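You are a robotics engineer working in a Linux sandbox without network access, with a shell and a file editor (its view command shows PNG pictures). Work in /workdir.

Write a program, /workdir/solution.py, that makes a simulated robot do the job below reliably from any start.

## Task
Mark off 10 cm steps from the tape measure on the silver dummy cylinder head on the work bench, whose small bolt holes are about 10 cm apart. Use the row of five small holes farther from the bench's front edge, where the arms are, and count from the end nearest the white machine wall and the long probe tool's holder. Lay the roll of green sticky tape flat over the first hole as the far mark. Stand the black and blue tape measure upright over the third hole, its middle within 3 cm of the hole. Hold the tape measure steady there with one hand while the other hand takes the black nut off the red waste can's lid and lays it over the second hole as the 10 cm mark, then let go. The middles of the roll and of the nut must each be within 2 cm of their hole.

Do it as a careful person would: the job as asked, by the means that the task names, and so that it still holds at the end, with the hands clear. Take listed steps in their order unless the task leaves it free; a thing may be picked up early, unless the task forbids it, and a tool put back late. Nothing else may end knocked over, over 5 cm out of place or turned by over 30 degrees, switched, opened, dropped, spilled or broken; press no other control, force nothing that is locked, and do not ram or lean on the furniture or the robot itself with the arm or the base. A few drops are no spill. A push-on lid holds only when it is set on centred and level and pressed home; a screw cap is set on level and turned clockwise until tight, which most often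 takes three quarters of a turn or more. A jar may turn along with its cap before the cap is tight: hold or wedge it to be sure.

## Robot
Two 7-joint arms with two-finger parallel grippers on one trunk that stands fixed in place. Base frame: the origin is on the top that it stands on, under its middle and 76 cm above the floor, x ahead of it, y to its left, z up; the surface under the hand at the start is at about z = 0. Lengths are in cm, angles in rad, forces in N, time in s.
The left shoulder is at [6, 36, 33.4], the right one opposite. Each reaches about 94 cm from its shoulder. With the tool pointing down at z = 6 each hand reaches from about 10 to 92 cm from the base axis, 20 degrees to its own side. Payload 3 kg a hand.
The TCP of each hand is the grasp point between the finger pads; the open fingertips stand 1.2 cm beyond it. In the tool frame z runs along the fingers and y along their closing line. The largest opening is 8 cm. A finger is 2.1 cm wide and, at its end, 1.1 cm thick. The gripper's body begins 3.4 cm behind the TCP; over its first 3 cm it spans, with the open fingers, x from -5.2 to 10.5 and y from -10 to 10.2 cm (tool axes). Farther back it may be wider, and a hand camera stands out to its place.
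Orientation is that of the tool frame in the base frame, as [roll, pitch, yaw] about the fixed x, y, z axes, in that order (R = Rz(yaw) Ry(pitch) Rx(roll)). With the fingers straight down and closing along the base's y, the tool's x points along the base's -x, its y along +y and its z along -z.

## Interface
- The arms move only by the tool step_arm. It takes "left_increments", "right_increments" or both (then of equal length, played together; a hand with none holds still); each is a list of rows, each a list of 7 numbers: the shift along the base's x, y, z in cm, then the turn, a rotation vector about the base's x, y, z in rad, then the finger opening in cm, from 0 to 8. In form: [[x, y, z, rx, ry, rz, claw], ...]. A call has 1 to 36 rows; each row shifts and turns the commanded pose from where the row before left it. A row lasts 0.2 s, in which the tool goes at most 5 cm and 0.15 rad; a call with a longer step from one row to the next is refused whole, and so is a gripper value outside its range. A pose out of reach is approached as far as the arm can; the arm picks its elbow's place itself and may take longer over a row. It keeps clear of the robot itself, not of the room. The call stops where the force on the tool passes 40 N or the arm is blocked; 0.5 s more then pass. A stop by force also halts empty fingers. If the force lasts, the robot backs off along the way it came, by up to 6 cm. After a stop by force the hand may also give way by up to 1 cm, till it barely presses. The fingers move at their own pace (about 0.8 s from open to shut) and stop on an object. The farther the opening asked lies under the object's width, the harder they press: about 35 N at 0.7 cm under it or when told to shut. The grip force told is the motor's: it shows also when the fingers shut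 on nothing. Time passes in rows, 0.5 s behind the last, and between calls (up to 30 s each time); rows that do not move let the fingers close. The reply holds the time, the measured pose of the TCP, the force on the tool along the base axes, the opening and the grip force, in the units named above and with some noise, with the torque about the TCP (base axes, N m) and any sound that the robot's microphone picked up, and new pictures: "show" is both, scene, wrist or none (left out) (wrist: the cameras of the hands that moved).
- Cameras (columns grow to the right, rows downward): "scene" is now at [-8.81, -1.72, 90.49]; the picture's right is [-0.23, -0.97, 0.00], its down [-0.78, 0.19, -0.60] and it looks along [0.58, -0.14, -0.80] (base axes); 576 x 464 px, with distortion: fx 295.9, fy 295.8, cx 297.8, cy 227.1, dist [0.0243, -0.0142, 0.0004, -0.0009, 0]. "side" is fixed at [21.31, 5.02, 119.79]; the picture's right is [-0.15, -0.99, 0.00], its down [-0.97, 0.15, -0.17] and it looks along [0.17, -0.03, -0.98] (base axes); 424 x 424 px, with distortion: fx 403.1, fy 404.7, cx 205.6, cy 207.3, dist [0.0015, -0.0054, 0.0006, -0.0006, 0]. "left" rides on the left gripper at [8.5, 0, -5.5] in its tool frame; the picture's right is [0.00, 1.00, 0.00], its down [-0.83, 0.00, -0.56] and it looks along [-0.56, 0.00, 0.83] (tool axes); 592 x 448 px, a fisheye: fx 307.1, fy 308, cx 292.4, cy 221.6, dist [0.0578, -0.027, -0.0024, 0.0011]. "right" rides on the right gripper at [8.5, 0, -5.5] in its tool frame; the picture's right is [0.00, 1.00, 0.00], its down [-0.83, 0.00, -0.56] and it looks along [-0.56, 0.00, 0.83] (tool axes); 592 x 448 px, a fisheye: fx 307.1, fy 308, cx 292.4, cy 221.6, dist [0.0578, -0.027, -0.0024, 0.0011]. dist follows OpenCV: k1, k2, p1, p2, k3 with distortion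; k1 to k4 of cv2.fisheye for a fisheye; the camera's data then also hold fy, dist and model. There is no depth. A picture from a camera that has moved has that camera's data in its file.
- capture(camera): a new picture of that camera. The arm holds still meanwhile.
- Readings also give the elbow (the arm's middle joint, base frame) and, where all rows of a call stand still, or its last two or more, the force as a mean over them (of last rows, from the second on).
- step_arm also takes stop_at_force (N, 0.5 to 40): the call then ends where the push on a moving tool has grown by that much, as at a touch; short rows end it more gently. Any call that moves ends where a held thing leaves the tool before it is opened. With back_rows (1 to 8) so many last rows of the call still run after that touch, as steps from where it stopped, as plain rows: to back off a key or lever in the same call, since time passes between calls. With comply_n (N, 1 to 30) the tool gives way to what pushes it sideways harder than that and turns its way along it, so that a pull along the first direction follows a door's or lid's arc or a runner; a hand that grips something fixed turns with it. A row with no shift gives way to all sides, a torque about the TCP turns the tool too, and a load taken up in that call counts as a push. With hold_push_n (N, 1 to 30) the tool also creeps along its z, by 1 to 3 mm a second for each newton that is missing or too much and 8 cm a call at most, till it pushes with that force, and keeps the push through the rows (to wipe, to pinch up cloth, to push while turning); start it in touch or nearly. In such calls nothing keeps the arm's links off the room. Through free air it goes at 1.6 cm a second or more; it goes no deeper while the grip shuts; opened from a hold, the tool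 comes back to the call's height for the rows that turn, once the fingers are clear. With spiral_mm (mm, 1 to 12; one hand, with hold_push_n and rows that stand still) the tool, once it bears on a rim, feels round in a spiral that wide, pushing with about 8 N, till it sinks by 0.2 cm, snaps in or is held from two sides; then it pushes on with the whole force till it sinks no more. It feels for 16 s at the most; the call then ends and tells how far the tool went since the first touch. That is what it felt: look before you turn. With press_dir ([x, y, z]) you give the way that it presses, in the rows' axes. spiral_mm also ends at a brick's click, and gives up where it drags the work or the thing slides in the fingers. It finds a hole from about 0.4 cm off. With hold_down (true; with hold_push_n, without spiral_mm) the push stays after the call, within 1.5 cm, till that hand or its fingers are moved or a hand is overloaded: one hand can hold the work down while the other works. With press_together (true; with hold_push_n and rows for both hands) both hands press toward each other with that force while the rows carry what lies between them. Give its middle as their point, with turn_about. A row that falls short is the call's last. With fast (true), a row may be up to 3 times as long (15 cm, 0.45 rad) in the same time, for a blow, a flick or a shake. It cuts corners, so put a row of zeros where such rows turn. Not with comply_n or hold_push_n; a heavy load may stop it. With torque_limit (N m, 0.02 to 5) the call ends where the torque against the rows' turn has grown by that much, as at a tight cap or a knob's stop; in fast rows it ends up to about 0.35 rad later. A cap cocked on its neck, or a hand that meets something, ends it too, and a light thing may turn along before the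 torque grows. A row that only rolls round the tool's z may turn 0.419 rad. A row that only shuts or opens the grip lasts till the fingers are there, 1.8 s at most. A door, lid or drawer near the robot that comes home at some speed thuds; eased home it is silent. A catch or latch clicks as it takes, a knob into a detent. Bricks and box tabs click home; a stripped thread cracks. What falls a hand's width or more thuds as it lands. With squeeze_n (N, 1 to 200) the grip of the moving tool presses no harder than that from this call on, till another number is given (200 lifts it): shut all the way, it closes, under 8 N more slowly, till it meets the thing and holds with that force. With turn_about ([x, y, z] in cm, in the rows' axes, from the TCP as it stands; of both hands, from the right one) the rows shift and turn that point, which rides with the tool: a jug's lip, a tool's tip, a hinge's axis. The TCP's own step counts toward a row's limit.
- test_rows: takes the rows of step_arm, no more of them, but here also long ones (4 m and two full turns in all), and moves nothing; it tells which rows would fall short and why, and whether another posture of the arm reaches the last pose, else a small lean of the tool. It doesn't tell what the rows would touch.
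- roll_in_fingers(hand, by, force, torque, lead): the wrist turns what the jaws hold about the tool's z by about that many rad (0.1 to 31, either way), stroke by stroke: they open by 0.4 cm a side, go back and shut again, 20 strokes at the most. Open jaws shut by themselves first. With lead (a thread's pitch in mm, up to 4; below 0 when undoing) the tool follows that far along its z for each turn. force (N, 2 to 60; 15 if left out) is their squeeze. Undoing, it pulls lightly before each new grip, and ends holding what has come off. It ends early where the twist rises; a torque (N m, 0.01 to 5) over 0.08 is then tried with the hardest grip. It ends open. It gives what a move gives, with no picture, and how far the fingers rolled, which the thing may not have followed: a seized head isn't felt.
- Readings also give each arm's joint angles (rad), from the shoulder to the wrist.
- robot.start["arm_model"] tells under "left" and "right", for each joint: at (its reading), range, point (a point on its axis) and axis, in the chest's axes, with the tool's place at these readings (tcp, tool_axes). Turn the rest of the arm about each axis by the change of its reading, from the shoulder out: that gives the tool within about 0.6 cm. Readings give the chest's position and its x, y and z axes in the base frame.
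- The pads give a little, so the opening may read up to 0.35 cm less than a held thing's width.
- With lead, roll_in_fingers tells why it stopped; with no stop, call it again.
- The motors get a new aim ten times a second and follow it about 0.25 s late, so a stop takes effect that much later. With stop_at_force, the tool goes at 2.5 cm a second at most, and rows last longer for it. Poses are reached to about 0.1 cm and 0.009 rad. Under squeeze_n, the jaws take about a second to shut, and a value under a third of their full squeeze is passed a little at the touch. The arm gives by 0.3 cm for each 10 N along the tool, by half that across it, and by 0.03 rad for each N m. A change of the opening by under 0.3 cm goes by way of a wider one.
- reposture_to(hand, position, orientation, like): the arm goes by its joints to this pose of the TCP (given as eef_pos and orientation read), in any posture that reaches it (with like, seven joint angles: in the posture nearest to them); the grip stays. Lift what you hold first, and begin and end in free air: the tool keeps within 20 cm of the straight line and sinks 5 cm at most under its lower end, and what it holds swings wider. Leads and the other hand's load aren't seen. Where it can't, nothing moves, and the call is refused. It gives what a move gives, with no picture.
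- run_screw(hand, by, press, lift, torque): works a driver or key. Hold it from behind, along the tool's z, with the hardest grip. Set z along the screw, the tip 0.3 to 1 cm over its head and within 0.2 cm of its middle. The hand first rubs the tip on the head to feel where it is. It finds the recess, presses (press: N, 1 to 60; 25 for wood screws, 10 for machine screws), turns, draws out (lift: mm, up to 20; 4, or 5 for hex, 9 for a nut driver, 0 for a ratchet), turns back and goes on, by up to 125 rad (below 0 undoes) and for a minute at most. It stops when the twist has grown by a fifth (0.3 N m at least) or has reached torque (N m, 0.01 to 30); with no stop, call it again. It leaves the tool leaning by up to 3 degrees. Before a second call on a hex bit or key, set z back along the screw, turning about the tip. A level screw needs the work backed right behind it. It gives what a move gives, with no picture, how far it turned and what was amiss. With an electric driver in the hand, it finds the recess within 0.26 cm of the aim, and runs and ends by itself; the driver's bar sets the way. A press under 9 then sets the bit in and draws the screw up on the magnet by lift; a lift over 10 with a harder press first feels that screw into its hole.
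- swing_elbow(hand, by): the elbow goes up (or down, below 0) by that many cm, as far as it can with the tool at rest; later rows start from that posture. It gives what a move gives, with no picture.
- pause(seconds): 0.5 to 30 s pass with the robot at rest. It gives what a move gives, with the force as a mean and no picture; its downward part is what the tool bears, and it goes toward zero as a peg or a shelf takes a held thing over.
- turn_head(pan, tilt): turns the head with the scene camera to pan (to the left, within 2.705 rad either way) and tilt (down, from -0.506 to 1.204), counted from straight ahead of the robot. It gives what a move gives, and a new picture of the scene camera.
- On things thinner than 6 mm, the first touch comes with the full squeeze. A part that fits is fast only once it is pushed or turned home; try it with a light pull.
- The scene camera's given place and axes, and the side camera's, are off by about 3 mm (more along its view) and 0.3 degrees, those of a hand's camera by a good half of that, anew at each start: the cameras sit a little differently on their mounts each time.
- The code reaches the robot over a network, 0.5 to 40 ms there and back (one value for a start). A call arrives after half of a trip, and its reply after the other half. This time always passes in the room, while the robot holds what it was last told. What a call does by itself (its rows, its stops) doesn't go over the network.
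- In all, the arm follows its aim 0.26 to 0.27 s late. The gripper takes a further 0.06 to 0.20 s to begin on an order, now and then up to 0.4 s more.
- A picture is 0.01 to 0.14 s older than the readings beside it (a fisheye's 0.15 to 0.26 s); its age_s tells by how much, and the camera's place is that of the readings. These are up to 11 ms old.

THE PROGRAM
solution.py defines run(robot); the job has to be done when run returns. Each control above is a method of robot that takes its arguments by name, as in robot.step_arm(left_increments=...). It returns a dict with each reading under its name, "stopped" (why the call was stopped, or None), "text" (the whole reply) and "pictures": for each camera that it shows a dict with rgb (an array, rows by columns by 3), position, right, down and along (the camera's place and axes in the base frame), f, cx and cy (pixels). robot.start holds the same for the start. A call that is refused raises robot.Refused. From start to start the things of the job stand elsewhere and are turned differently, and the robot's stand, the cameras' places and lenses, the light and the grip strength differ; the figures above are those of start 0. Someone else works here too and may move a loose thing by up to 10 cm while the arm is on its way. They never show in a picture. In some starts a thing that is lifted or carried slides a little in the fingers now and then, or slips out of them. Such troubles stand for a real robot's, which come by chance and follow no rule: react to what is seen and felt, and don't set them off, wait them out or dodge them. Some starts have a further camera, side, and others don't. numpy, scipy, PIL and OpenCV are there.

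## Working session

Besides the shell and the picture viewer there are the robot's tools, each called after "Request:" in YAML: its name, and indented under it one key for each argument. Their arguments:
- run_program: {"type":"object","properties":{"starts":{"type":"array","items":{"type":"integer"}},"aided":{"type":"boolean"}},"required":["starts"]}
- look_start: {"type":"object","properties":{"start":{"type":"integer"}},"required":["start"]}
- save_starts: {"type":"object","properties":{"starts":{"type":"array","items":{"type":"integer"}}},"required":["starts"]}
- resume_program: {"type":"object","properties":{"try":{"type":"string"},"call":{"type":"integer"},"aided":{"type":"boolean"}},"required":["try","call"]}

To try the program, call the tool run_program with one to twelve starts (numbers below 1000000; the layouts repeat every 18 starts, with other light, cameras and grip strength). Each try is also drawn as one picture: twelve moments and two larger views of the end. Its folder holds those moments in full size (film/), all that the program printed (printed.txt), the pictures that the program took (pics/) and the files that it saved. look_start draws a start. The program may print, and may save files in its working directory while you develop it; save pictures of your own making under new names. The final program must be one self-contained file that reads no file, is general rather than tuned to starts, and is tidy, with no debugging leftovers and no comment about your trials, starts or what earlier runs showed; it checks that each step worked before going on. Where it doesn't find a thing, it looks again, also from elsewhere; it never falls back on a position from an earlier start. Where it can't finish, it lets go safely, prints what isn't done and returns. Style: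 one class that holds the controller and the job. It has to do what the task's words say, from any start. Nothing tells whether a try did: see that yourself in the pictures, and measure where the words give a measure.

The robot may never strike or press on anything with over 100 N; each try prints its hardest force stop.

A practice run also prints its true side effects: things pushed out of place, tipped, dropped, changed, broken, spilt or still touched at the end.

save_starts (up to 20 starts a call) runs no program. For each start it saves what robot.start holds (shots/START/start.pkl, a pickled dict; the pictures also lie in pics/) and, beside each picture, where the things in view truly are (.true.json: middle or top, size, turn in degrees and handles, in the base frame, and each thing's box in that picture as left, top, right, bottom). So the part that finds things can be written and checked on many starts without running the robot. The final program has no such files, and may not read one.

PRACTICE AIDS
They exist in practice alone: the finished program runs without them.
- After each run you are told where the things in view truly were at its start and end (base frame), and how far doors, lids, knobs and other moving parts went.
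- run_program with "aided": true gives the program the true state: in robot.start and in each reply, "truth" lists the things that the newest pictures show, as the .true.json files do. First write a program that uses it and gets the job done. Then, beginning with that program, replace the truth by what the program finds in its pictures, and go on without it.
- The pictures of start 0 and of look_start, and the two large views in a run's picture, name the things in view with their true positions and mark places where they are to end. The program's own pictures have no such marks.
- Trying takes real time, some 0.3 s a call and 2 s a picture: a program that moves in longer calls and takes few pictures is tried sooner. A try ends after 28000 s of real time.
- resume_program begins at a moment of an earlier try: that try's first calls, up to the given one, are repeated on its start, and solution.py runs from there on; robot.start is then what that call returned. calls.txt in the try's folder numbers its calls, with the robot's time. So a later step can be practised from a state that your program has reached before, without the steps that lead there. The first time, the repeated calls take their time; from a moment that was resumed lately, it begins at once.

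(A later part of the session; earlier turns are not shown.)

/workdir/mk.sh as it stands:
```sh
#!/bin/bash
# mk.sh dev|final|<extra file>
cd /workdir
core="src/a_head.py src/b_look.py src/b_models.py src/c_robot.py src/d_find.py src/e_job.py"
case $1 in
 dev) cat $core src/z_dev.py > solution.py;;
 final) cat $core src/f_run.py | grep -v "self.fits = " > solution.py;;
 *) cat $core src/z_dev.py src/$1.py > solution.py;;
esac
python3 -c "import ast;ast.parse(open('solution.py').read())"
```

Request:
run_program:
  starts: [40,41,42,43,44,45,46,47,48,49,50,51]
  aided: false

```text
start 40: the program ran to its end; ended at 369 s after 102 calls; force stops 0; side effects: none; picture: runs/017_start40/film.png
truly, at the start (base frame, cm): insulating tape middle [58.9, 10.0, 1.0], turned 79.0 degrees; dummy head on the bench middle [33.0, -21.7, 8.3], turned -90.0 degrees; tape measure middle [59.4, -12.9, 3.3], turned -90.0 degrees; black nut middle [48.1, 39.6, 26.4], turned -65.0 degrees; waste can lid middle [47.0, 40.9, 27.5], turned to -0.0 degrees (shut 0.0, open 98.0); probe tool slide switch middle [21.8, 19.7, 25.6], slid to 0.0 (shut 0.0, open 1.2); probe tool zero button middle [21.8, 15.3, 25.6], slid to -0.0 (shut 0.0, open 0.4); multi-probe tool middle [23.1, 28.5, 21.4], turned -90.0 degrees; red waste can middle [47.0, 41.4, 13.7], turned -90.0 degrees; right seat foot middle [22.0, 14.1, 13.0], slid to -0.0 (shut 0.0, open 0.3); steel oil pot middle [40.0, 12.2, 3.0], turned -90.0 degrees
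truly, at the end (base frame, cm): insulating tape middle [37.7, -1.6, 12.4], turned 76.0 degrees; dummy head on the bench middle [33.0, -21.7, 8.3], turned -90.0 degrees; tape measure middle [37.7, -20.7, 14.7], turned -90.0 degrees; black nut middle [37.5, -11.2, 11.8], turned -90.0 degrees; probe tool zero button middle [21.8, 15.3, 25.6], slid to -0.0 (shut 0.0, open 0.4); probe tool slide switch middle [21.8, 19.7, 25.6], slid to 0.0 (shut 0.0, open 1.2); waste can lid middle [47.0, 40.9, 27.5], turned to -0.0 degrees (shut 0.0, open 98.0); multi-probe tool middle [23.1, 28.5, 21.4], turned -90.0 degrees; head bolt middle [40.0, -51.8, 7.7], turned 2.0 degrees; head bolt middle [35.0, -51.8, 7.7], turned -21.0 degrees; head bolt middle [30.0, -51.8, 7.7], turned -44.0 degrees; fourth probe middle [22.0, 18.9, 8.5], slid to -0.0 (shut 0.0, open 1.4); fifth probe middle [22.0, 9.3, 8.5], slid to -0.0 (shut 0.0, open 1.4); red waste can middle [47.0, 41.4, 13.7], turned -90.0 degrees; steel oil pot middle [40.0, 12.2, 3.0], turned -90.0 degrees; head bolt middle [25.0, -51.8, 7.7], turned -67.0 degrees
truly, parts that move: waste can lid turns from 0 (shut) to 98 (open) degrees: -0 at the start, -0 to -0 on the way, -0 at the end; probe tool slide switch slides from 0 (shut) to 12 (open) mm: 0 at the start, 0 to 0 on the way, 0 at the end; probe tool zero button slides from 0 (shut) to 4 (open) mm: -0 at the start, -0 to -0 on the way, -0 at the end; right seat foot slides from 0 (shut) to 3 (open) mm: -0 at the start, -0 to -0 on the way, -0 at the end; fourth probe slides from 0 (shut) to 14 (open) mm: -0 at the start, -0 to -0 on the way, -0 at the end; fifth probe slides from 0 (shut) to 14 (open) mm: -0 at the start, -0 to -0 on the way, -0 at the end; third probe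 slides from 0 (shut) to 14 (open) mm: -0 at the start, -0 to -0 on the way, -0 at the end; left seat foot slides from 0 (shut) to 3 (open) mm: -0 at the start, -0 to -0 on the way, -0 at the end
Done: the roll, the nut and the tape measure mark the first three holes.

start 41: the program ran to its end; ended at 416 s after 112 calls; force stops 0; side effects: none; picture: runs/017_start41/film.png
truly, at the start (base frame, cm): insulating tape middle [49.9, 15.2, 1.0], turned 120.0 degrees; dummy head on the bench middle [33.0, -26.7, 8.3], turned -90.0 degrees; tape measure middle [60.5, -13.4, 3.3], turned -90.0 degrees; black nut middle [48.1, 33.0, 26.4], turned -65.0 degrees; waste can lid middle [47.0, 34.3, 27.5], turned to -0.0 degrees (shut 0.0, open 98.0); probe tool zero button middle [21.8, 10.3, 25.6], slid to -0.0 (shut 0.0, open 0.4); probe tool slide switch middle [21.8, 14.7, 25.6], slid to 0.0 (shut 0.0, open 1.2); multi-probe tool middle [23.1, 23.5, 21.4], turned -90.0 degrees; red waste can middle [47.0, 34.8, 13.7], turned -90.0 degrees; right seat foot middle [22.0, 9.1, 13.0], slid to -0.0 (shut 0.0, open 0.3); steel oil pot middle [40.0, 5.6, 3.0], turned -90.0 degrees; setting bar middle [50.0, -26.4, 0.8], turned -89.0 degrees; sponge middle [35.0, 15.6, 1.6]; fourth probe middle [22.0, 13.9, 8.5], slid to -0.0 (shut 0.0, open 1.4)
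truly, at the end (base frame, cm): insulating tape middle [37.8, -6.4, 12.4], turned 44.0 degrees; dummy head on the bench middle [33.0, -26.7, 8.3], turned -90.0 degrees; tape measure middle [37.4, -25.6, 14.7], turned -90.0 degrees; black nut middle [37.7, -16.2, 11.8], turned -90.0 degrees; waste can lid middle [47.0, 34.3, 27.5], turned to -0.0 degrees (shut 0.0, open 98.0); probe tool slide switch middle [21.8, 14.7, 25.6], slid to 0.0 (shut 0.0, open 1.2); probe tool zero button middle [21.8, 10.3, 25.6], slid to -0.0 (shut 0.0, open 0.4); multi-probe tool middle [23.1, 23.5, 21.4], turned -90.0 degrees; red waste can middle [47.0, 34.8, 13.7], turned -90.0 degrees; fourth probe middle [22.0, 13.9, 8.5], slid to -0.0 (shut 0.0, open 1.4); third probe middle [22.0, 23.5, 8.5], slid to -0.0 (shut 0.0, open 1.4); head bolt middle [40.0, -56.8, 7.7], turned 2.0 degrees; head bolt middle [35.0, -56.8, 7.7], turned -21.0 degrees; fifth probe middle [22.0, 4.3, 8.5], slid to -0.0 (shut 0.0, open 1.4); sponge middle [35.0, 15.6, 1.6]; steel oil pot middle [40.0, 5.6, 3.0], turned -90.0 degrees
truly, parts that move: waste can lid turns from 0 (shut) to 98 (open) degrees: -0 at the start, -0 to -0 on the way, -0 at the end; probe tool zero button slides from 0 (shut) to 4 (open) mm: -0 at the start, -0 to -0 on the way, -0 at the end; probe tool slide switch slides from 0 (shut) to 12 (open) mm: 0 at the start, 0 to 0 on the way, 0 at the end; right seat foot slides from 0 (shut) to 3 (open) mm: -0 at the start, -0 to -0 on the way, -0 at the end; fourth probe slides from 0 (shut) to 14 (open) mm: -0 at the start, -0 to -0 on the way, -0 at the end; third probe slides from 0 (shut) to 14 (open) mm: -0 at the start, -0 to -0 on the way, -0 at the end; fifth probe slides from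 0 (shut) to 14 (open) mm: -0 at the start, -0 to -0 on the way, -0 at the end; left seat foot slides from 0 (shut) to 3 (open) mm: -0 at the start, -0 to -0 on the way, -0 at the end
Trying again: the roll slipped out of the right hand.
Done: the roll, the nut and the tape measure mark the first three holes.

start 42: the program ran to its end; ended at 351 s after 95 calls; force stops 0; side effects: none; picture: runs/017_start42/film.png
truly, at the start (base frame, cm): insulating tape middle [54.0, 7.7, 1.0], turned 48.0 degrees; dummy head on the bench middle [33.0, -26.7, 8.3], turned -90.0 degrees; tape measure middle [59.8, -11.1, 3.3], turned -90.0 degrees; black nut middle [48.1, 32.0, 26.4], turned -65.0 degrees; waste can lid middle [47.0, 33.3, 27.5], turned to -0.0 degrees (shut 0.0, open 98.0); probe tool slide switch middle [21.8, 14.7, 25.6], slid to 0.0 (shut 0.0, open 1.2); probe tool zero button middle [21.8, 10.3, 25.6], slid to -0.0 (shut 0.0, open 0.4); multi-probe tool middle [23.1, 23.5, 21.4], turned -90.0 degrees; setting bar middle [50.0, -27.4, 0.8], turned -89.0 degrees; red waste can middle [47.0, 33.8, 13.7], turned -90.0 degrees; head bolt middle [40.0, -56.8, 7.7], turned 2.0 degrees; right seat foot middle [22.0, 9.1, 13.0], slid to -0.0 (shut 0.0, open 0.3); head bolt middle [35.0, -56.8, 7.7], turned -21.0 degrees
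truly, at the end (base frame, cm): insulating tape middle [37.6, -6.5, 12.4], turned 64.0 degrees; dummy head on the bench middle [33.0, -26.7, 8.3], turned -90.0 degrees; tape measure middle [37.7, -25.6, 14.7], turned -90.0 degrees; black nut middle [37.6, -16.0, 11.8], turned -90.0 degrees; waste can lid middle [47.0, 33.3, 27.5], turned to -0.0 degrees (shut 0.0, open 98.0); probe tool slide switch middle [21.8, 14.7, 25.6], slid to 0.0 (shut 0.0, open 1.2); probe tool zero button middle [21.8, 10.3, 25.6], slid to -0.0 (shut 0.0, open 0.4); multi-probe tool middle [23.1, 23.5, 21.4], turned -90.0 degrees; red waste can middle [47.0, 33.8, 13.7], turned -90.0 degrees; fourth probe middle [22.0, 13.9, 8.5], slid to -0.0 (shut 0.0, open 1.4); third probe middle [22.0, 23.5, 8.5], slid to -0.0 (shut 0.0, open 1.4); head bolt middle [40.0, -56.8, 7.7], turned 2.0 degrees; head bolt middle [35.0, -56.8, 7.7], turned -21.0 degrees; fifth probe middle [22.0, 4.3, 8.5], slid to -0.0 (shut 0.0, open 1.4); head bolt middle [30.0, -56.8, 7.7], turned -44.0 degrees; sponge middle [35.0, 14.6, 1.6]
truly, parts that move: waste can lid turns from 0 (shut) to 98 (open) degrees: -0 at the start, -0 to -0 on the way, -0 at the end; probe tool slide switch slides from 0 (shut) to 12 (open) mm: 0 at the start, 0 to 0 on the way, 0 at the end; probe tool zero button slides from 0 (shut) to 4 (open) mm: -0 at the start, -0 to -0 on the way, -0 at the end; right seat foot slides from 0 (shut) to 3 (open) mm: -0 at the start, -0 to -0 on the way, -0 at the end; fourth probe slides from 0 (shut) to 14 (open) mm: -0 at the start, -0 to -0 on the way, -0 at the end; third probe slides from 0 (shut) to 14 (open) mm: -0 at the start, -0 to -0 on the way, -0 at the end; fifth probe slides from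 0 (shut) to 14 (open) mm: -0 at the start, -0 to -0 on the way, -0 at the end; left seat foot slides from 0 (shut) to 3 (open) mm: -0 at the start, -0 to -0 on the way, -0 at the end
Done: the roll, the nut and the tape measure mark the first three holes.

start 43: the program ran to its end; ended at 371 s after 97 calls; force stops 0; side effects: none; picture: runs/017_start43/film.png
truly, at the start (base frame, cm): insulating tape middle [47.8, 16.3, 1.0], turned -79.0 degrees; dummy head on the bench middle [33.0, -26.7, 8.3], turned -90.0 degrees; tape measure middle [58.9, -31.1, 3.3], turned -90.0 degrees; black nut middle [48.1, 34.3, 26.4], turned -65.0 degrees; probe tool zero button middle [21.8, 10.3, 25.6], slid to -0.0 (shut 0.0, open 0.4); probe tool slide switch middle [21.8, 14.7, 25.6], slid to 0.0 (shut 0.0, open 1.2); waste can lid middle [47.0, 35.6, 27.5], turned to -0.0 degrees (shut 0.0, open 98.0); multi-probe tool middle [23.1, 23.5, 21.4], turned -90.0 degrees; right seat foot middle [22.0, 9.1, 13.0], slid to -0.0 (shut 0.0, open 0.3); head bolt middle [40.0, -56.8, 7.7], turned 2.0 degrees; head bolt middle [35.0, -56.8, 7.7], turned -21.0 degrees; steel oil pot middle [40.0, 7.0, 3.0], turned -90.0 degrees; setting bar middle [50.0, -25.0, 0.8], turned -89.0 degrees; head bolt middle [30.0, -56.8, 7.7], turned -44.0 degrees; red waste can middle [47.0, 36.1, 13.7], turned -90.0 degrees; fifth probe middle [22.0, 4.3, 8.5], slid to -0.0 (shut 0.0, open 1.4)
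truly, at the end (base frame, cm): insulating tape middle [37.5, -6.3, 12.4], turned -165.0 degrees; dummy head on the bench middle [33.0, -26.7, 8.3], turned -90.0 degrees; tape measure middle [38.0, -26.0, 14.7], turned -89.0 degrees; black nut middle [37.9, -15.7, 11.8], turned -89.0 degrees; waste can lid middle [47.0, 35.6, 27.5], turned to -0.0 degrees (shut 0.0, open 98.0); probe tool slide switch middle [21.8, 14.7, 25.6], slid to 0.0 (shut 0.0, open 1.2); probe tool zero button middle [21.8, 10.3, 25.6], slid to -0.0 (shut 0.0, open 0.4); multi-probe tool middle [23.1, 23.5, 21.4], turned -90.0 degrees; red waste can middle [47.0, 36.1, 13.7], turned -90.0 degrees; fourth probe middle [22.0, 13.9, 8.5], slid to -0.0 (shut 0.0, open 1.4); third probe middle [22.0, 23.5, 8.5], slid to -0.0 (shut 0.0, open 1.4); head bolt middle [40.0, -56.8, 7.7], turned 2.0 degrees; head bolt middle [35.0, -56.8, 7.7], turned -21.0 degrees; fifth probe middle [22.0, 4.3, 8.5], slid to -0.0 (shut 0.0, open 1.4); steel oil pot middle [40.0, 7.0, 3.0], turned -90.0 degrees; sponge middle [35.0, 17.0, 1.6]
truly, parts that move: probe tool zero button slides from 0 (shut) to 4 (open) mm: -0 at the start, -0 to -0 on the way, -0 at the end; probe tool slide switch slides from 0 (shut) to 12 (open) mm: 0 at the start, 0 to 0 on the way, 0 at the end; waste can lid turns from 0 (shut) to 98 (open) degrees: -0 at the start, -0 to -0 on the way, -0 at the end; right seat foot slides from 0 (shut) to 3 (open) mm: -0 at the start, -0 to -0 on the way, -0 at the end; fifth probe slides from 0 (shut) to 14 (open) mm: -0 at the start, -0 to -0 on the way, -0 at the end; fourth probe slides from 0 (shut) to 14 (open) mm: -0 at the start, -0 to -0 on the way, -0 at the end; third probe slides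 from 0 (shut) to 14 (open) mm: -0 at the start, -0 to -0 on the way, -0 at the end; second probe slides from 0 (shut) to 14 (open) mm: -0 at the start, -0 to -0 on the way, -0 at the end
Done: the roll, the nut and the tape measure mark the first three holes.

start 44: the program ran to its end; ended at 403 s after 106 calls; force stops 0; side effects: none; picture: runs/017_start44/film.png
truly, at the start (base frame, cm): insulating tape middle [59.8, 5.1, 1.0], turned -94.0 degrees; dummy head on the bench middle [33.0, -26.7, 8.3], turned -90.0 degrees; tape measure middle [58.4, -37.2, 3.3], turned -90.0 degrees; black nut middle [48.1, 34.8, 26.4], turned -65.0 degrees; probe tool zero button middle [21.8, 10.3, 25.6], slid to -0.0 (shut 0.0, open 0.4); probe tool slide switch middle [21.8, 14.7, 25.6], slid to 0.0 (shut 0.0, open 1.2); waste can lid middle [47.0, 36.1, 27.5], turned to -0.0 degrees (shut 0.0, open 98.0); multi-probe tool middle [23.1, 23.5, 21.4], turned -90.0 degrees; right seat foot middle [22.0, 9.1, 13.0], slid to -0.0 (shut 0.0, open 0.3); head bolt middle [40.0, -56.8, 7.7], turned 2.0 degrees; head bolt middle [35.0, -56.8, 7.7], turned -21.0 degrees
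truly, at the end (base frame, cm): insulating tape middle [37.5, -6.5, 12.4], turned -94.0 degrees; dummy head on the bench middle [33.0, -26.7, 8.3], turned -90.0 degrees; tape measure middle [37.8, -25.3, 14.7], turned -90.0 degrees; black nut middle [37.6, -16.1, 11.8], turned -90.0 degrees; probe tool slide switch middle [21.8, 14.7, 25.6], slid to 0.0 (shut 0.0, open 1.2); waste can lid middle [47.0, 36.1, 27.5], turned to -0.0 degrees (shut 0.0, open 98.0); probe tool zero button middle [21.8, 10.3, 25.6], slid to -0.0 (shut 0.0, open 0.4); multi-probe tool middle [23.1, 23.5, 21.4], turned -90.0 degrees; red waste can middle [47.0, 36.6, 13.7], turned -90.0 degrees; fourth probe middle [22.0, 13.9, 8.5], slid to -0.0 (shut 0.0, open 1.4); third probe middle [22.0, 23.5, 8.5], slid to -0.0 (shut 0.0, open 1.4); head bolt middle [40.0, -56.8, 7.7], turned 2.0 degrees; fifth probe middle [22.0, 4.3, 8.5], slid to -0.0 (shut 0.0, open 1.4); head bolt middle [35.0, -56.8, 7.7], turned -21.0 degrees; steel oil pot middle [40.0, 7.4, 3.0], turned -90.0 degrees; sponge middle [35.0, 17.4, 1.6]
truly, parts that move: probe tool zero button slides from 0 (shut) to 4 (open) mm: -0 at the start, -0 to -0 on the way, -0 at the end; probe tool slide switch slides from 0 (shut) to 12 (open) mm: 0 at the start, 0 to 0 on the way, 0 at the end; waste can lid turns from 0 (shut) to 98 (open) degrees: -0 at the start, -0 to -0 on the way, -0 at the end; right seat foot slides from 0 (shut) to 3 (open) mm: -0 at the start, -0 to -0 on the way, -0 at the end; fourth probe slides from 0 (shut) to 14 (open) mm: -0 at the start, -0 to -0 on the way, -0 at the end; third probe slides from 0 (shut) to 14 (open) mm: -0 at the start, -0 to -0 on the way, -0 at the end; fifth probe slides from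 0 (shut) to 14 (open) mm: -0 at the start, -0 to -0 on the way, -0 at the end; left seat foot slides from 0 (shut) to 3 (open) mm: -0 at the start, -0 to -0 on the way, -0 at the end
Done: the roll, the nut and the tape measure mark the first three holes.

start 45: the program ran to its end; ended at 613 s after 163 calls; force stops 0; side effects: none; picture: runs/017_start45/film.png
truly, at the start (base frame, cm): insulating tape middle [52.6, 10.0, 1.0], turned 68.0 degrees; dummy head on the bench middle [33.0, -26.7, 8.3], turned -90.0 degrees; tape measure middle [60.1, -38.0, 3.3], turned -90.0 degrees; black nut middle [48.1, 33.5, 26.4], turned -65.0 degrees; waste can lid middle [47.0, 34.8, 27.5], turned to -0.0 degrees (shut 0.0, open 98.0); probe tool slide switch middle [21.8, 14.7, 25.6], slid to 0.0 (shut 0.0, open 1.2); probe tool zero button middle [21.8, 10.3, 25.6], slid to -0.0 (shut 0.0, open 0.4); red waste can middle [47.0, 35.3, 13.7], turned -90.0 degrees; multi-probe tool middle [23.1, 23.5, 21.4], turned -90.0 degrees; head bolt middle [40.0, -56.8, 7.7], turned 2.0 degrees; steel oil pot middle [40.0, 6.1, 3.0], turned -90.0 degrees; steel dowel middle [65.0, -36.9, 0.6], turned -90.0 degrees; steel dowel middle [65.0, -41.3, 0.6], turned -90.0 degrees; steel dowel middle [65.8, -39.1, 0.6], turned -90.0 degrees; silver nut middle [57.0, -48.9, 0.8], turned -90.0 degrees; steel dowel middle [65.8, -43.5, 0.6], turned -90.0 degrees
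truly, at the end (base frame, cm): insulating tape middle [38.0, -6.5, 12.4], turned 70.0 degrees; dummy head on the bench middle [33.0, -26.7, 8.3], turned -90.0 degrees; tape measure middle [37.6, -25.7, 14.7], turned -90.0 degrees; black nut middle [37.7, -16.1, 11.8], turned -90.0 degrees; waste can lid middle [47.0, 34.8, 27.5], turned to -0.0 degrees (shut 0.0, open 98.0); probe tool slide switch middle [21.8, 14.7, 25.6], slid to 0.0 (shut 0.0, open 1.2); probe tool zero button middle [21.8, 10.3, 25.6], slid to -0.0 (shut 0.0, open 0.4); multi-probe tool middle [23.1, 23.5, 21.4], turned -90.0 degrees; red waste can middle [47.0, 35.3, 13.7], turned -90.0 degrees; fourth probe middle [22.0, 13.9, 8.5], slid to -0.0 (shut 0.0, open 1.4); third probe middle [22.0, 23.5, 8.5], slid to -0.0 (shut 0.0, open 1.4); head bolt middle [40.0, -56.8, 7.7], turned 2.0 degrees; head bolt middle [35.0, -56.8, 7.7], turned -21.0 degrees; fifth probe middle [22.0, 4.3, 8.5], slid to -0.0 (shut 0.0, open 1.4); sponge middle [35.0, 16.1, 1.6]; head bolt middle [30.0, -56.8, 7.7], turned -44.0 degrees
truly, parts that move: waste can lid turns from 0 (shut) to 98 (open) degrees: -0 at the start, -0 to -0 on the way, -0 at the end; probe tool slide switch slides from 0 (shut) to 12 (open) mm: 0 at the start, 0 to 0 on the way, 0 at the end; probe tool zero button slides from 0 (shut) to 4 (open) mm: -0 at the start, -0 to -0 on the way, -0 at the end; fourth probe slides from 0 (shut) to 14 (open) mm: -0 at the start, -0 to -0 on the way, -0 at the end; third probe slides from 0 (shut) to 14 (open) mm: -0 at the start, -0 to -0 on the way, -0 at the end; fifth probe slides from 0 (shut) to 14 (open) mm: -0 at the start, -0 to -0 on the way, -0 at the end; second probe slides from 0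 (shut) to 14 (open) mm: -0 at the start, -0 to -0 on the way, -0 at the end; first probe slides from 0 (shut) to 14 (open) mm: -0 at the start, -0 to -0 on the way, -0 at the end
Trying again: the roll slipped out of the right hand.
Trying again: the roll slipped out of the right hand.
Trying again: the roll slipped out of the right hand.
Trying again: the roll slipped out of the right hand.
Done: the roll, the nut and the tape measure mark the first three holes.

start 46: the program ran to its end; ended at 357 s after 96 calls; force stops 0; side effects: none; picture: runs/017_start46/film.png
truly, at the start (base frame, cm): insulating tape middle [52.8, 23.8, 1.0], turned -16.0 degrees; dummy head on the bench middle [33.0, -21.7, 8.3], turned -90.0 degrees; tape measure middle [58.8, -12.5, 3.3], turned -90.0 degrees; black nut middle [48.1, 38.7, 26.4], turned -65.0 degrees; waste can lid middle [47.0, 40.0, 27.5], turned to -0.0 degrees (shut 0.0, open 98.0); probe tool slide switch middle [21.8, 19.7, 25.6], slid to 0.0 (shut 0.0, open 1.2); probe tool zero button middle [21.8, 15.3, 25.6], slid to -0.0 (shut 0.0, open 0.4); multi-probe tool middle [23.1, 28.5, 21.4], turned -90.0 degrees; red waste can middle [47.0, 40.5, 13.7], turned -90.0 degrees; right seat foot middle [22.0, 14.1, 13.0], slid to -0.0 (shut 0.0, open 0.3); steel oil pot middle [40.0, 11.3, 3.0], turned -90.0 degrees; setting bar middle [50.0, -20.7, 0.8], turned -89.0 degrees; sponge middle [35.0, 21.3, 1.6]; fourth probe middle [22.0, 18.9, 8.5], slid to -0.0 (shut 0.0, open 1.4)
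truly, at the end (base frame, cm): insulating tape middle [37.6, -1.3, 12.4], turned -75.0 degrees; dummy head on the bench middle [33.0, -21.7, 8.3], turned -90.0 degrees; tape measure middle [37.4, -20.4, 14.7], turned -89.0 degrees; black nut middle [37.6, -11.1, 11.8], turned -90.0 degrees; probe tool zero button middle [21.8, 15.3, 25.6], slid to -0.0 (shut 0.0, open 0.4); probe tool slide switch middle [21.8, 19.7, 25.6], slid to 0.0 (shut 0.0, open 1.2); waste can lid middle [47.0, 40.0, 27.5], turned to -0.0 degrees (shut 0.0, open 98.0); multi-probe tool middle [23.1, 28.5, 21.4], turned -90.0 degrees; head bolt middle [40.0, -51.8, 7.7], turned 2.0 degrees; head bolt middle [35.0, -51.8, 7.7], turned -21.0 degrees; head bolt middle [30.0, -51.8, 7.7], turned -44.0 degrees; fourth probe middle [22.0, 18.9, 8.5], slid to -0.0 (shut 0.0, open 1.4); red waste can middle [47.0, 40.5, 13.7], turned -90.0 degrees; steel oil pot middle [40.0, 11.3, 3.0], turned -90.0 degrees; head bolt middle [25.0, -51.8, 7.7], turned -67.0 degrees; third probe middle [22.0, 28.5, 8.5], slid to -0.0 (shut 0.0, open 1.4)
truly, parts that move: waste can lid turns from 0 (shut) to 98 (open) degrees: -0 at the start, -0 to -0 on the way, -0 at the end; probe tool slide switch slides from 0 (shut) to 12 (open) mm: 0 at the start, 0 to 0 on the way, 0 at the end; probe tool zero button slides from 0 (shut) to 4 (open) mm: -0 at the start, -0 to -0 on the way, -0 at the end; right seat foot slides from 0 (shut) to 3 (open) mm: -0 at the start, -0 to -0 on the way, -0 at the end; fourth probe slides from 0 (shut) to 14 (open) mm: -0 at the start, -0 to -0 on the way, -0 at the end; fifth probe slides from 0 (shut) to 14 (open) mm: -0 at the start, -0 to -0 on the way, -0 at the end; third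 probe slides from 0 (shut) to 14 (open) mm: -0 at the start, -0 to -0 on the way, -0 at the end; second probe slides from 0 (shut) to 14 (open) mm: -0 at the start, -0 to -0 on the way, -0 at the end
Done: the roll, the nut and the tape measure mark the first three holes.

start 47: the program ran to its end; ended at 361 s after 95 calls; force stops 0; side effects: none; picture: runs/017_start47/film.png
truly, at the start (base frame, cm): insulating tape middle [52.9, 6.1, 1.0], turned 102.0 degrees; dummy head on the bench middle [33.0, -26.7, 8.3], turned -90.0 degrees; tape measure middle [56.5, -37.6, 3.3], turned -90.0 degrees; black nut middle [48.1, 32.8, 26.4], turned -65.0 degrees; probe tool zero button middle [21.8, 10.3, 25.6], slid to -0.0 (shut 0.0, open 0.4); probe tool slide switch middle [21.8, 14.7, 25.6], slid to 0.0 (shut 0.0, open 1.2); waste can lid middle [47.0, 34.1, 27.5], turned to -0.0 degrees (shut 0.0, open 98.0); multi-probe tool middle [23.1, 23.5, 21.4], turned -90.0 degrees; setting bar middle [50.0, -26.6, 0.8], turned -89.0 degrees; head bolt middle [40.0, -56.8, 7.7], turned 2.0 degrees; silver nut middle [57.0, -49.6, 0.8], turned -90.0 degrees; head bolt middle [35.0, -56.8, 7.7], turned -21.0 degrees; silver nut middle [60.6, -49.9, 0.8], turned -33.0 degrees
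truly, at the end (base frame, cm): insulating tape middle [37.7, -6.7, 12.4], turned 129.0 degrees; dummy head on the bench middle [33.0, -26.7, 8.3], turned -90.0 degrees; tape measure middle [37.6, -25.9, 14.7], turned -91.0 degrees; black nut middle [37.4, -16.0, 11.8], turned -90.0 degrees; waste can lid middle [47.0, 34.1, 27.5], turned to -0.0 degrees (shut 0.0, open 98.0); probe tool slide switch middle [21.8, 14.7, 25.6], slid to 0.0 (shut 0.0, open 1.2); probe tool zero button middle [21.8, 10.3, 25.6], slid to -0.0 (shut 0.0, open 0.4); multi-probe tool middle [23.1, 23.5, 21.4], turned -90.0 degrees; red waste can middle [47.0, 34.6, 13.7], turned -90.0 degrees; fourth probe middle [22.0, 13.9, 8.5], slid to -0.0 (shut 0.0, open 1.4); third probe middle [22.0, 23.5, 8.5], slid to -0.0 (shut 0.0, open 1.4); head bolt middle [40.0, -56.8, 7.7], turned 2.0 degrees; head bolt middle [35.0, -56.8, 7.7], turned -21.0 degrees; fifth probe middle [22.0, 4.3, 8.5], slid to -0.0 (shut 0.0, open 1.4); sponge middle [35.0, 15.4, 1.6]; steel oil pot middle [40.0, 5.4, 3.0], turned -90.0 degrees
truly, parts that move: probe tool zero button slides from 0 (shut) to 4 (open) mm: -0 at the start, -0 to -0 on the way, -0 at the end; probe tool slide switch slides from 0 (shut) to 12 (open) mm: 0 at the start, 0 to 0 on the way, 0 at the end; waste can lid turns from 0 (shut) to 98 (open) degrees: -0 at the start, -0 to -0 on the way, -0 at the end; fourth probe slides from 0 (shut) to 14 (open) mm: -0 at the start, -0 to -0 on the way, -0 at the end; third probe slides from 0 (shut) to 14 (open) mm: -0 at the start, -0 to -0 on the way, -0 at the end; fifth probe slides from 0 (shut) to 14 (open) mm: -0 at the start, -0 to -0 on the way, -0 at the end; left seat foot slides from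 0 (shut) to 3 (open) mm: -0 at the start, -0 to -0 on the way, -0 at the end; second probe slides from 0 (shut) to 14 (open) mm: -0 at the start, -0 to -0 on the way, -0 at the end
Done: the roll, the nut and the tape measure mark the first three holes.

start 48: the program ran to its end; ended at 359 s after 96 calls; force stops 0; side effects: none; picture: runs/017_start48/film.png
truly, at the start (base frame, cm): insulating tape middle [54.6, 20.5, 1.0], turned 163.0 degrees; dummy head on the bench middle [33.0, -21.7, 8.3], turned -90.0 degrees; tape measure middle [59.6, -26.4, 3.3], turned -90.0 degrees; black nut middle [48.1, 39.3, 26.4], turned -65.0 degrees; waste can lid middle [47.0, 40.6, 27.5], turned to -0.0 degrees (shut 0.0, open 98.0); probe tool slide switch middle [21.8, 19.7, 25.6], slid to 0.0 (shut 0.0, open 1.2); probe tool zero button middle [21.8, 15.3, 25.6], slid to -0.0 (shut 0.0, open 0.4); multi-probe tool middle [23.1, 28.5, 21.4], turned -90.0 degrees; red waste can middle [47.0, 41.1, 13.7], turned -90.0 degrees
truly, at the end (base frame, cm): insulating tape middle [37.7, -1.3, 12.4], turned 161.0 degrees; dummy head on the bench middle [33.0, -21.7, 8.3], turned -90.0 degrees; tape measure middle [37.1, -20.5, 14.7], turned -90.0 degrees; black nut middle [37.3, -11.1, 11.8], turned -91.0 degrees; probe tool zero button middle [21.8, 15.3, 25.6], slid to -0.0 (shut 0.0, open 0.4); probe tool slide switch middle [21.8, 19.7, 25.6], slid to 0.0 (shut 0.0, open 1.2); waste can lid middle [47.0, 40.6, 27.5], turned to -0.0 degrees (shut 0.0, open 98.0); multi-probe tool middle [23.1, 28.5, 21.4], turned -90.0 degrees; head bolt middle [40.0, -51.8, 7.7], turned 2.0 degrees; head bolt middle [35.0, -51.8, 7.7], turned -21.0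 degrees; head bolt middle [30.0, -51.8, 7.7], turned -44.0 degrees; fourth probe middle [22.0, 18.9, 8.5], slid to -0.0 (shut 0.0, open 1.4); fifth probe middle [22.0, 9.3, 8.5], slid to -0.0 (shut 0.0, open 1.4); red waste can middle [47.0, 41.1, 13.7], turned -90.0 degrees; steel oil pot middle [40.0, 12.0, 3.0], turned -90.0 degrees; head bolt middle [25.0, -51.8, 7.7], turned -67.0 degrees
truly, parts that move: waste can lid turns from 0 (shut) to 98 (open) degrees: -0 at the start, -0 to -0 on the way, -0 at the end; probe tool slide switch slides from 0 (shut) to 12 (open) mm: 0 at the start, 0 to 0 on the way, 0 at the end; probe tool zero button slides from 0 (shut) to 4 (open) mm: -0 at the start, -0 to -0 on the way, -0 at the end; right seat foot slides from 0 (shut) to 3 (open) mm: -0 at the start, -0 to -0 on the way, -0 at the end; fourth probe slides from 0 (shut) to 14 (open) mm: -0 at the start, -0 to -0 on the way, -0 at the end; fifth probe slides from 0 (shut) to 14 (open) mm: -0 at the start, -0 to -0 on the way, -0 at the end; third probe slides from 0 (shut) to 14 (open) mm: -0 at the start, -0 to -0 on the way, -0 at the end; left seat foot slides from 0 (shut) to 3 (open) mm: -0 at the start, -0 to -0 on the way, -0 at the end
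Done: the roll, the nut and the tape measure mark the first three holes.

start 49: the program ran to its end; ended at 361 s after 97 calls; force stops 0; side effects: none; picture: runs/017_start49/film.png
truly, at the start (base frame, cm): insulating tape middle [47.1, 20.3, 1.0], turned -5.0 degrees; dummy head on the bench middle [33.0, -26.7, 8.3], turned -90.0 degrees; tape measure middle [58.0, -14.1, 3.3], turned -90.0 degrees; black nut middle [48.1, 36.4, 26.4], turned -65.0 degrees; waste can lid middle [47.0, 37.7, 27.5], turned to -0.0 degrees (shut 0.0, open 98.0); probe tool slide switch middle [21.8, 14.7, 25.6], slid to 0.0 (shut 0.0, open 1.2); probe tool zero button middle [21.8, 10.3, 25.6], slid to -0.0 (shut 0.0, open 0.4); multi-probe tool middle [23.1, 23.5, 21.4], turned -90.0 degrees; red waste can middle [47.0, 38.2, 13.7], turned -90.0 degrees; right seat foot middle [22.0, 9.1, 13.0], slid to -0.0 (shut 0.0, open 0.3); third probe middle [22.0, 23.5, 8.5], slid to -0.0 (shut 0.0, open 1.4); fourth probe middle [22.0, 13.9, 8.5], slid to -0.0 (shut 0.0, open 1.4); left seat foot middle [22.0, 37.9, 13.0], slid to -0.0 (shut 0.0, open 0.3); steel oil pot middle [40.0, 9.0, 3.0], turned -90.0 degrees; sponge middle [35.0, 19.0, 1.6]; second probe middle [22.0, 33.1, 8.5], slid to -0.0 (shut 0.0, open 1.4)
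truly, at the end (base frame, cm): insulating tape middle [37.8, -6.6, 12.4], turned -94.0 degrees; dummy head on the bench middle [33.0, -26.7, 8.3], turned -90.0 degrees; tape measure middle [37.9, -25.9, 14.7], turned -89.0 degrees; black nut middle [37.9, -16.2, 11.8], turned -91.0 degrees; probe tool slide switch middle [21.8, 14.7, 25.6], slid to 0.0 (shut 0.0, open 1.2); probe tool zero button middle [21.8, 10.3, 25.6], slid to -0.0 (shut 0.0, open 0.4); waste can lid middle [47.0, 37.7, 27.5], turned to -0.0 degrees (shut 0.0, open 98.0); multi-probe tool middle [23.1, 23.5, 21.4], turned -90.0 degrees; red waste can middle [47.0, 38.2, 13.7], turned -90.0 degrees; fourth probe middle [22.0, 13.9, 8.5], slid to -0.0 (shut 0.0, open 1.4); third probe middle [22.0, 23.5, 8.5], slid to -0.0 (shut 0.0, open 1.4); head bolt middle [40.0, -56.8, 7.7], turned 2.0 degrees; head bolt middle [35.0, -56.8, 7.7], turned -21.0 degrees; fifth probe middle [22.0, 4.3, 8.5], slid to -0.0 (shut 0.0, open 1.4); steel oil pot middle [40.0, 9.0, 3.0], turned -90.0 degrees; head bolt middle [30.0, -56.8, 7.7], turned -44.0 degrees
truly, parts that move: waste can lid turns from 0 (shut) to 98 (open) degrees: -0 at the start, -0 to -0 on the way, -0 at the end; probe tool slide switch slides from 0 (shut) to 12 (open) mm: 0 at the start, 0 to 0 on the way, 0 at the end; probe tool zero button slides from 0 (shut) to 4 (open) mm: -0 at the start, -0 to -0 on the way, -0 at the end; right seat foot slides from 0 (shut) to 3 (open) mm: -0 at the start, -0 to -0 on the way, -0 at the end; third probe slides from 0 (shut) to 14 (open) mm: -0 at the start, -0 to -0 on the way, -0 at the end; fourth probe slides from 0 (shut) to 14 (open) mm: -0 at the start, -0 to -0 on the way, -0 at the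 end; left seat foot slides from 0 (shut) to 3 (open) mm: -0 at the start, -0 to -0 on the way, -0 at the end; second probe slides from 0 (shut) to 14 (open) mm: -0 at the start, -0 to -0 on the way, -0 at the end
Done: the roll, the nut and the tape measure mark the first three holes.

start 50: the program ran to its end; ended at 656 s after 168 calls; force stops 0; side effects: none; picture: runs/017_start50/film.png
truly, at the start (base frame, cm): insulating tape middle [53.4, 16.5, 1.0], turned -48.0 degrees; dummy head on the bench middle [33.0, -26.7, 8.3], turned -90.0 degrees; tape measure middle [55.2, -32.8, 3.3], turned -90.0 degrees; black nut middle [48.1, 32.1, 26.4], turned -65.0 degrees; waste can lid middle [47.0, 33.4, 27.5], turned to -0.0 degrees (shut 0.0, open 98.0); probe tool zero button middle [21.8, 10.3, 25.6], slid to -0.0 (shut 0.0, open 0.4); red waste can middle [47.0, 33.9, 13.7], turned -90.0 degrees; multi-probe tool middle [23.1, 23.5, 21.4], turned -90.0 degrees; steel oil pot middle [40.0, 4.7, 3.0], turned -90.0 degrees
truly, at the end (base frame, cm): insulating tape middle [37.6, -6.4, 12.4], turned -24.0 degrees; dummy head on the bench middle [33.0, -26.7, 8.3], turned -90.0 degrees; tape measure middle [37.7, -25.4, 14.7], turned -92.0 degrees; black nut middle [37.6, -16.0, 11.8], turned -72.0 degrees; waste can lid middle [47.0, 33.4, 27.5], turned to -0.0 degrees (shut 0.0, open 98.0); probe tool zero button middle [21.8, 10.3, 25.6], slid to -0.0 (shut 0.0, open 0.4); multi-probe tool middle [23.1, 23.5, 21.4], turned -90.0 degrees; right seat foot middle [22.0, 9.1, 13.0], slid to -0.0 (shut 0.0, open 0.3); red waste can middle [47.0, 33.9, 13.7], turned -90.0 degrees; fourth probe middle [22.0, 13.9, 8.5], slid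 to -0.0 (shut 0.0, open 1.4); third probe middle [22.0, 23.5, 8.5], slid to -0.0 (shut 0.0, open 1.4); head bolt middle [40.0, -56.8, 7.7], turned 2.0 degrees; head bolt middle [35.0, -56.8, 7.7], turned -21.0 degrees; sponge middle [35.0, 14.7, 1.6]; head bolt middle [30.0, -56.8, 7.7], turned -44.0 degrees; steel oil pot middle [40.0, 4.7, 3.0], turned -90.0 degrees
truly, parts that move: waste can lid turns from 0 (shut) to 98 (open) degrees: -0 at the start, -0 to -0 on the way, -0 at the end; probe tool zero button slides from 0 (shut) to 4 (open) mm: -0 at the start, -0 to -0 on the way, -0 at the end; right seat foot slides from 0 (shut) to 3 (open) mm: -0 at the start, -0 to -0 on the way, -0 at the end; fourth probe slides from 0 (shut) to 14 (open) mm: -0 at the start, -0 to -0 on the way, -0 at the end; third probe slides from 0 (shut) to 14 (open) mm: -0 at the start, -0 to -0 on the way, -0 at the end; fifth probe slides from 0 (shut) to 14 (open) mm: -0 at the start, -0 to -0 on the way, -0 at the end; second probe slides from 0 (shut) to 14 (open) mm: -0 at the start, -0 to -0 on the way, -0 at the end; probe tool slide switch slides from 0 (shut) to 12 (open) mm: 0 at the start, 0 to 0 on the way, 0 at the end
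Trying again: the roll slipped out of the right hand.
Trying again: the roll slipped out of the right hand.
Trying again: the nut slipped out of the left hand.
Trying again: the fingers missed the nut.
Done: the roll, the nut and the tape measure mark the first three holes.

start 51: the program ran to its end; ended at 415 s after 111 calls; force stops 0; side effects: none; picture: runs/017_start51/film.png
truly, at the start (base frame, cm): insulating tape middle [49.2, 1.3, 1.0], turned 75.0 degrees; dummy head on the bench middle [33.0, -31.7, 8.3], turned -90.0 degrees; tape measure middle [60.8, -29.9, 3.3], turned -90.0 degrees; black nut middle [48.1, 27.5, 26.4], turned -65.0 degrees; probe tool zero button middle [21.8, 5.3, 25.6], slid to -0.0 (shut 0.0, open 0.4); probe tool slide switch middle [21.8, 9.7, 25.6], slid to 0.0 (shut 0.0, open 1.2); waste can lid middle [47.0, 28.8, 27.5], turned to -0.0 degrees (shut 0.0, open 98.0); multi-probe tool middle [23.1, 18.5, 21.4], turned -90.0 degrees; fifth probe middle [22.0, -0.7, 8.5], slid to -0.0 (shut 0.0, open 1.4); fourth probe middle [22.0, 8.9, 8.5], slid to -0.0 (shut 0.0, open 1.4)
truly, at the end (base frame, cm): insulating tape middle [37.7, -11.5, 12.4], turned 85.0 degrees; dummy head on the bench middle [33.0, -31.7, 8.3], turned -90.0 degrees; tape measure middle [37.7, -30.7, 14.7], turned -90.0 degrees; black nut middle [37.7, -20.9, 11.8], turned -90.0 degrees; waste can lid middle [47.0, 28.8, 27.5], turned to -0.0 degrees (shut 0.0, open 98.0); probe tool slide switch middle [21.8, 9.7, 25.6], slid to 0.0 (shut 0.0, open 1.2); probe tool zero button middle [21.8, 5.3, 25.6], slid to -0.0 (shut 0.0, open 0.4); multi-probe tool middle [23.1, 18.5, 21.4], turned -90.0 degrees; red waste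 can middle [47.0, 29.3, 13.7], turned -90.0 degrees; third probe middle [22.0, 18.5, 8.5], slid to -0.0 (shut 0.0, open 1.4); fourth probe middle [22.0, 8.9, 8.5], slid to -0.0 (shut 0.0, open 1.4); second probe middle [22.0, 28.1, 8.5], slid to -0.0 (shut 0.0, open 1.4); sponge middle [35.0, 10.1, 1.6]; setting bar middle [50.0, -31.9, 0.8], turned -89.0 degrees; fifth probe middle [22.0, -0.7, 8.5], slid to -0.0 (shut 0.0, open 1.4); head bolt middle [40.0, -61.8, 7.7], turned 2.0 degrees
truly, parts that move: probe tool zero button slides from 0 (shut) to 4 (open) mm: -0 at the start, -0 to -0 on the way, -0 at the end; probe tool slide switch slides from 0 (shut) to 12 (open) mm: 0 at the start, 0 to 0 on the way, 0 at the end; waste can lid turns from 0 (shut) to 98 (open) degrees: -0 at the start, -0 to -0 on the way, -0 at the end; fifth probe slides from 0 (shut) to 14 (open) mm: -0 at the start, -0 to -0 on the way, -0 at the end; fourth probe slides from 0 (shut) to 14 (open) mm: -0 at the start, -0 to -0 on the way, -0 at the end; third probe slides from 0 (shut) to 14 (open) mm: -0 at the start, -0 to -0 on the way, -0 at the end; second probe slides from 0 (shut) to 14 (open) mm: -0 at the start, -0 to -0 on the way, -0 at the end; first probe slides from 0 (shut) to 14 (open) mm: -0 at the start, -0 to -0 on the way, -0 at the end
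Trying again: the roll slipped out of the right hand.
Done: the roll, the nut and the tape measure mark the first three holes.
```

```bash
cd /workdir; ls runs/017_start50 runs/017_start50/film; cat > ends.py <<'EOF'
import numpy as np
# start, head_y, roll, tape, nut (true end places as reported)
D=[(40,-21.7,(37.7,-1.6),(37.7,-20.7),(37.5,-11.2)),(41,-26.7,(37.8,-6.4),(37.4,-25.6),(37.7,-16.2)),(42,-26.7,(37.6,-6.5),(37.7,-25.6),(37.6,-16.0)),
(43,-26.7,(37.5,-6.3),(38.0,-26.0),(37.9,-15.7)),(44,-26.7,(37.5,-6.5),(37.8,-25.3),(37.6,-16.1)),(45,-26.7,(38.0,-6.5),(37.6,-25.7),(37.7,-16.1)),
(46,-21.7,(37.6,-1.3),(37.4,-20.4),(37.6,-11.1)),(47,-26.7,(37.7,-6.7),(37.6,-25.9),(37.4,-16.0)),(48,-21.7,(37.7,-1.3),(37.1,-20.5),(37.3,-11.1)),
(49,-26.7,(37.8,-6.6),(37.9,-25.9),(37.9,-16.2)),(50,-26.7,(37.6,-6.4),(37.7,-25.4),(37.6,-16.0)),(51,-31.7,(37.7,-11.5),(37.7,-30.7),(37.7,-20.9))]
for s,h,*P in D: print(s,*['%.2f'%np.hypot(p[0]-37.5,p[1]-(h+20.3-9.55*k)) for p,k in zip(P,(0,2,1))])
EOF
python3 ends.py
```

```text
runs/017_start50:
calls.txt
film
film.png
pics
printed.txt
solution.py

runs/017_start50/film:
00_0s.png
01_21s.png
02_75s.png
03_115s.png
04_149s.png
05_187s.png
06_241s.png
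07_309s.png
08_368s.png
09_482s.png
10_568s.png
11_656s.png
40 0.28 0.28 0.25
41 0.30 0.14 0.32
42 0.14 0.22 0.11
43 0.10 0.71 0.47
44 0.10 0.36 0.18
45 0.51 0.22 0.25
46 0.14 0.14 0.18
47 0.36 0.41 0.11
48 0.22 0.40 0.25
49 0.36 0.57 0.47
50 0.10 0.22 0.11
51 0.22 0.28 0.21
```

View /workdir/runs/017_start50/film.png

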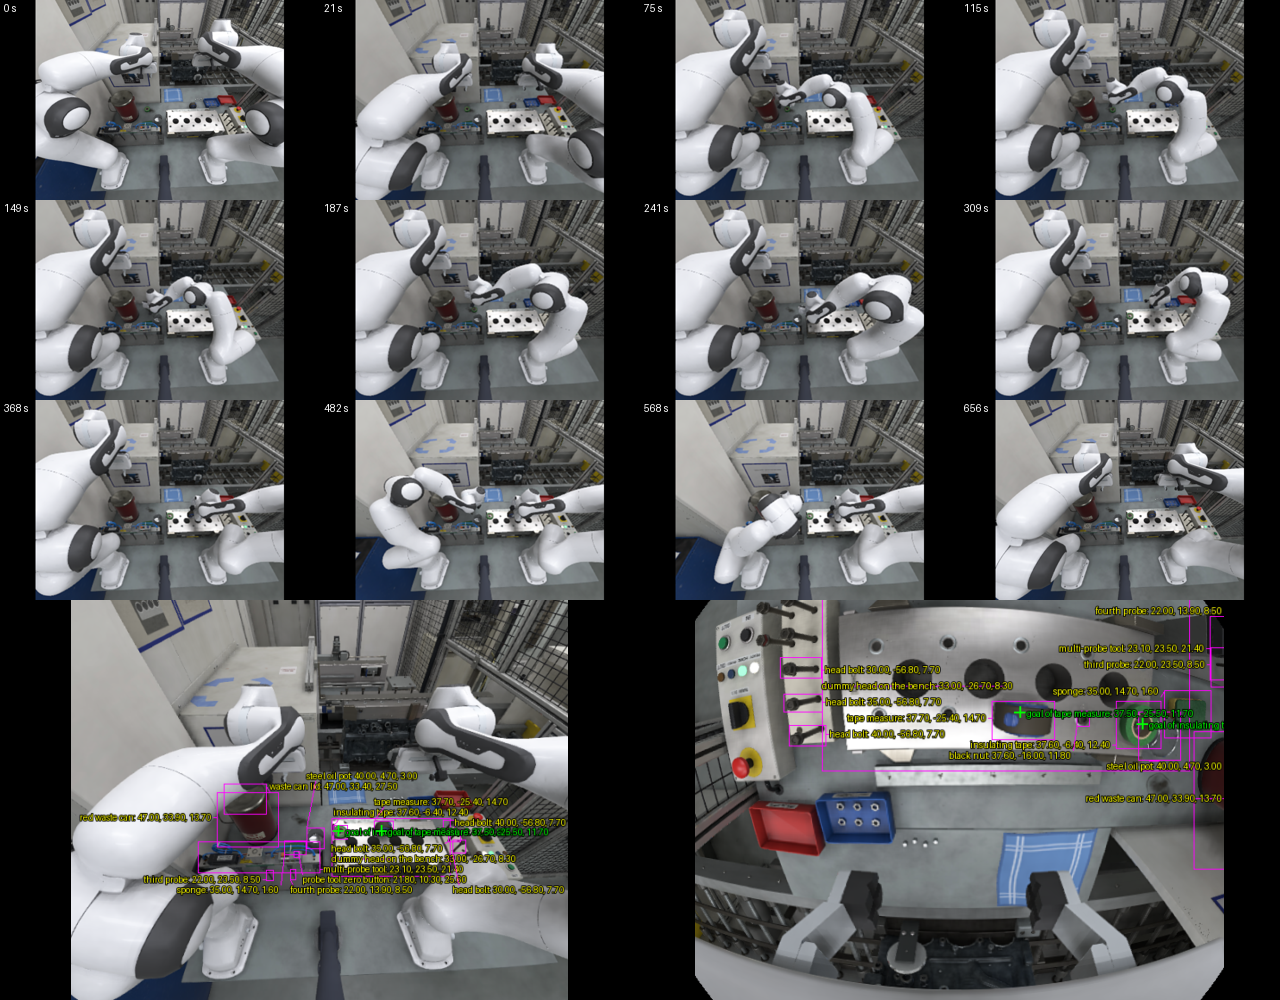

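```bash
cd /workdir && cp solution.py final_v6.py && cmp final_v6.py runs/017_start50/solution.py; ./mk.sh z_fumble
```

```text
(no output)
```

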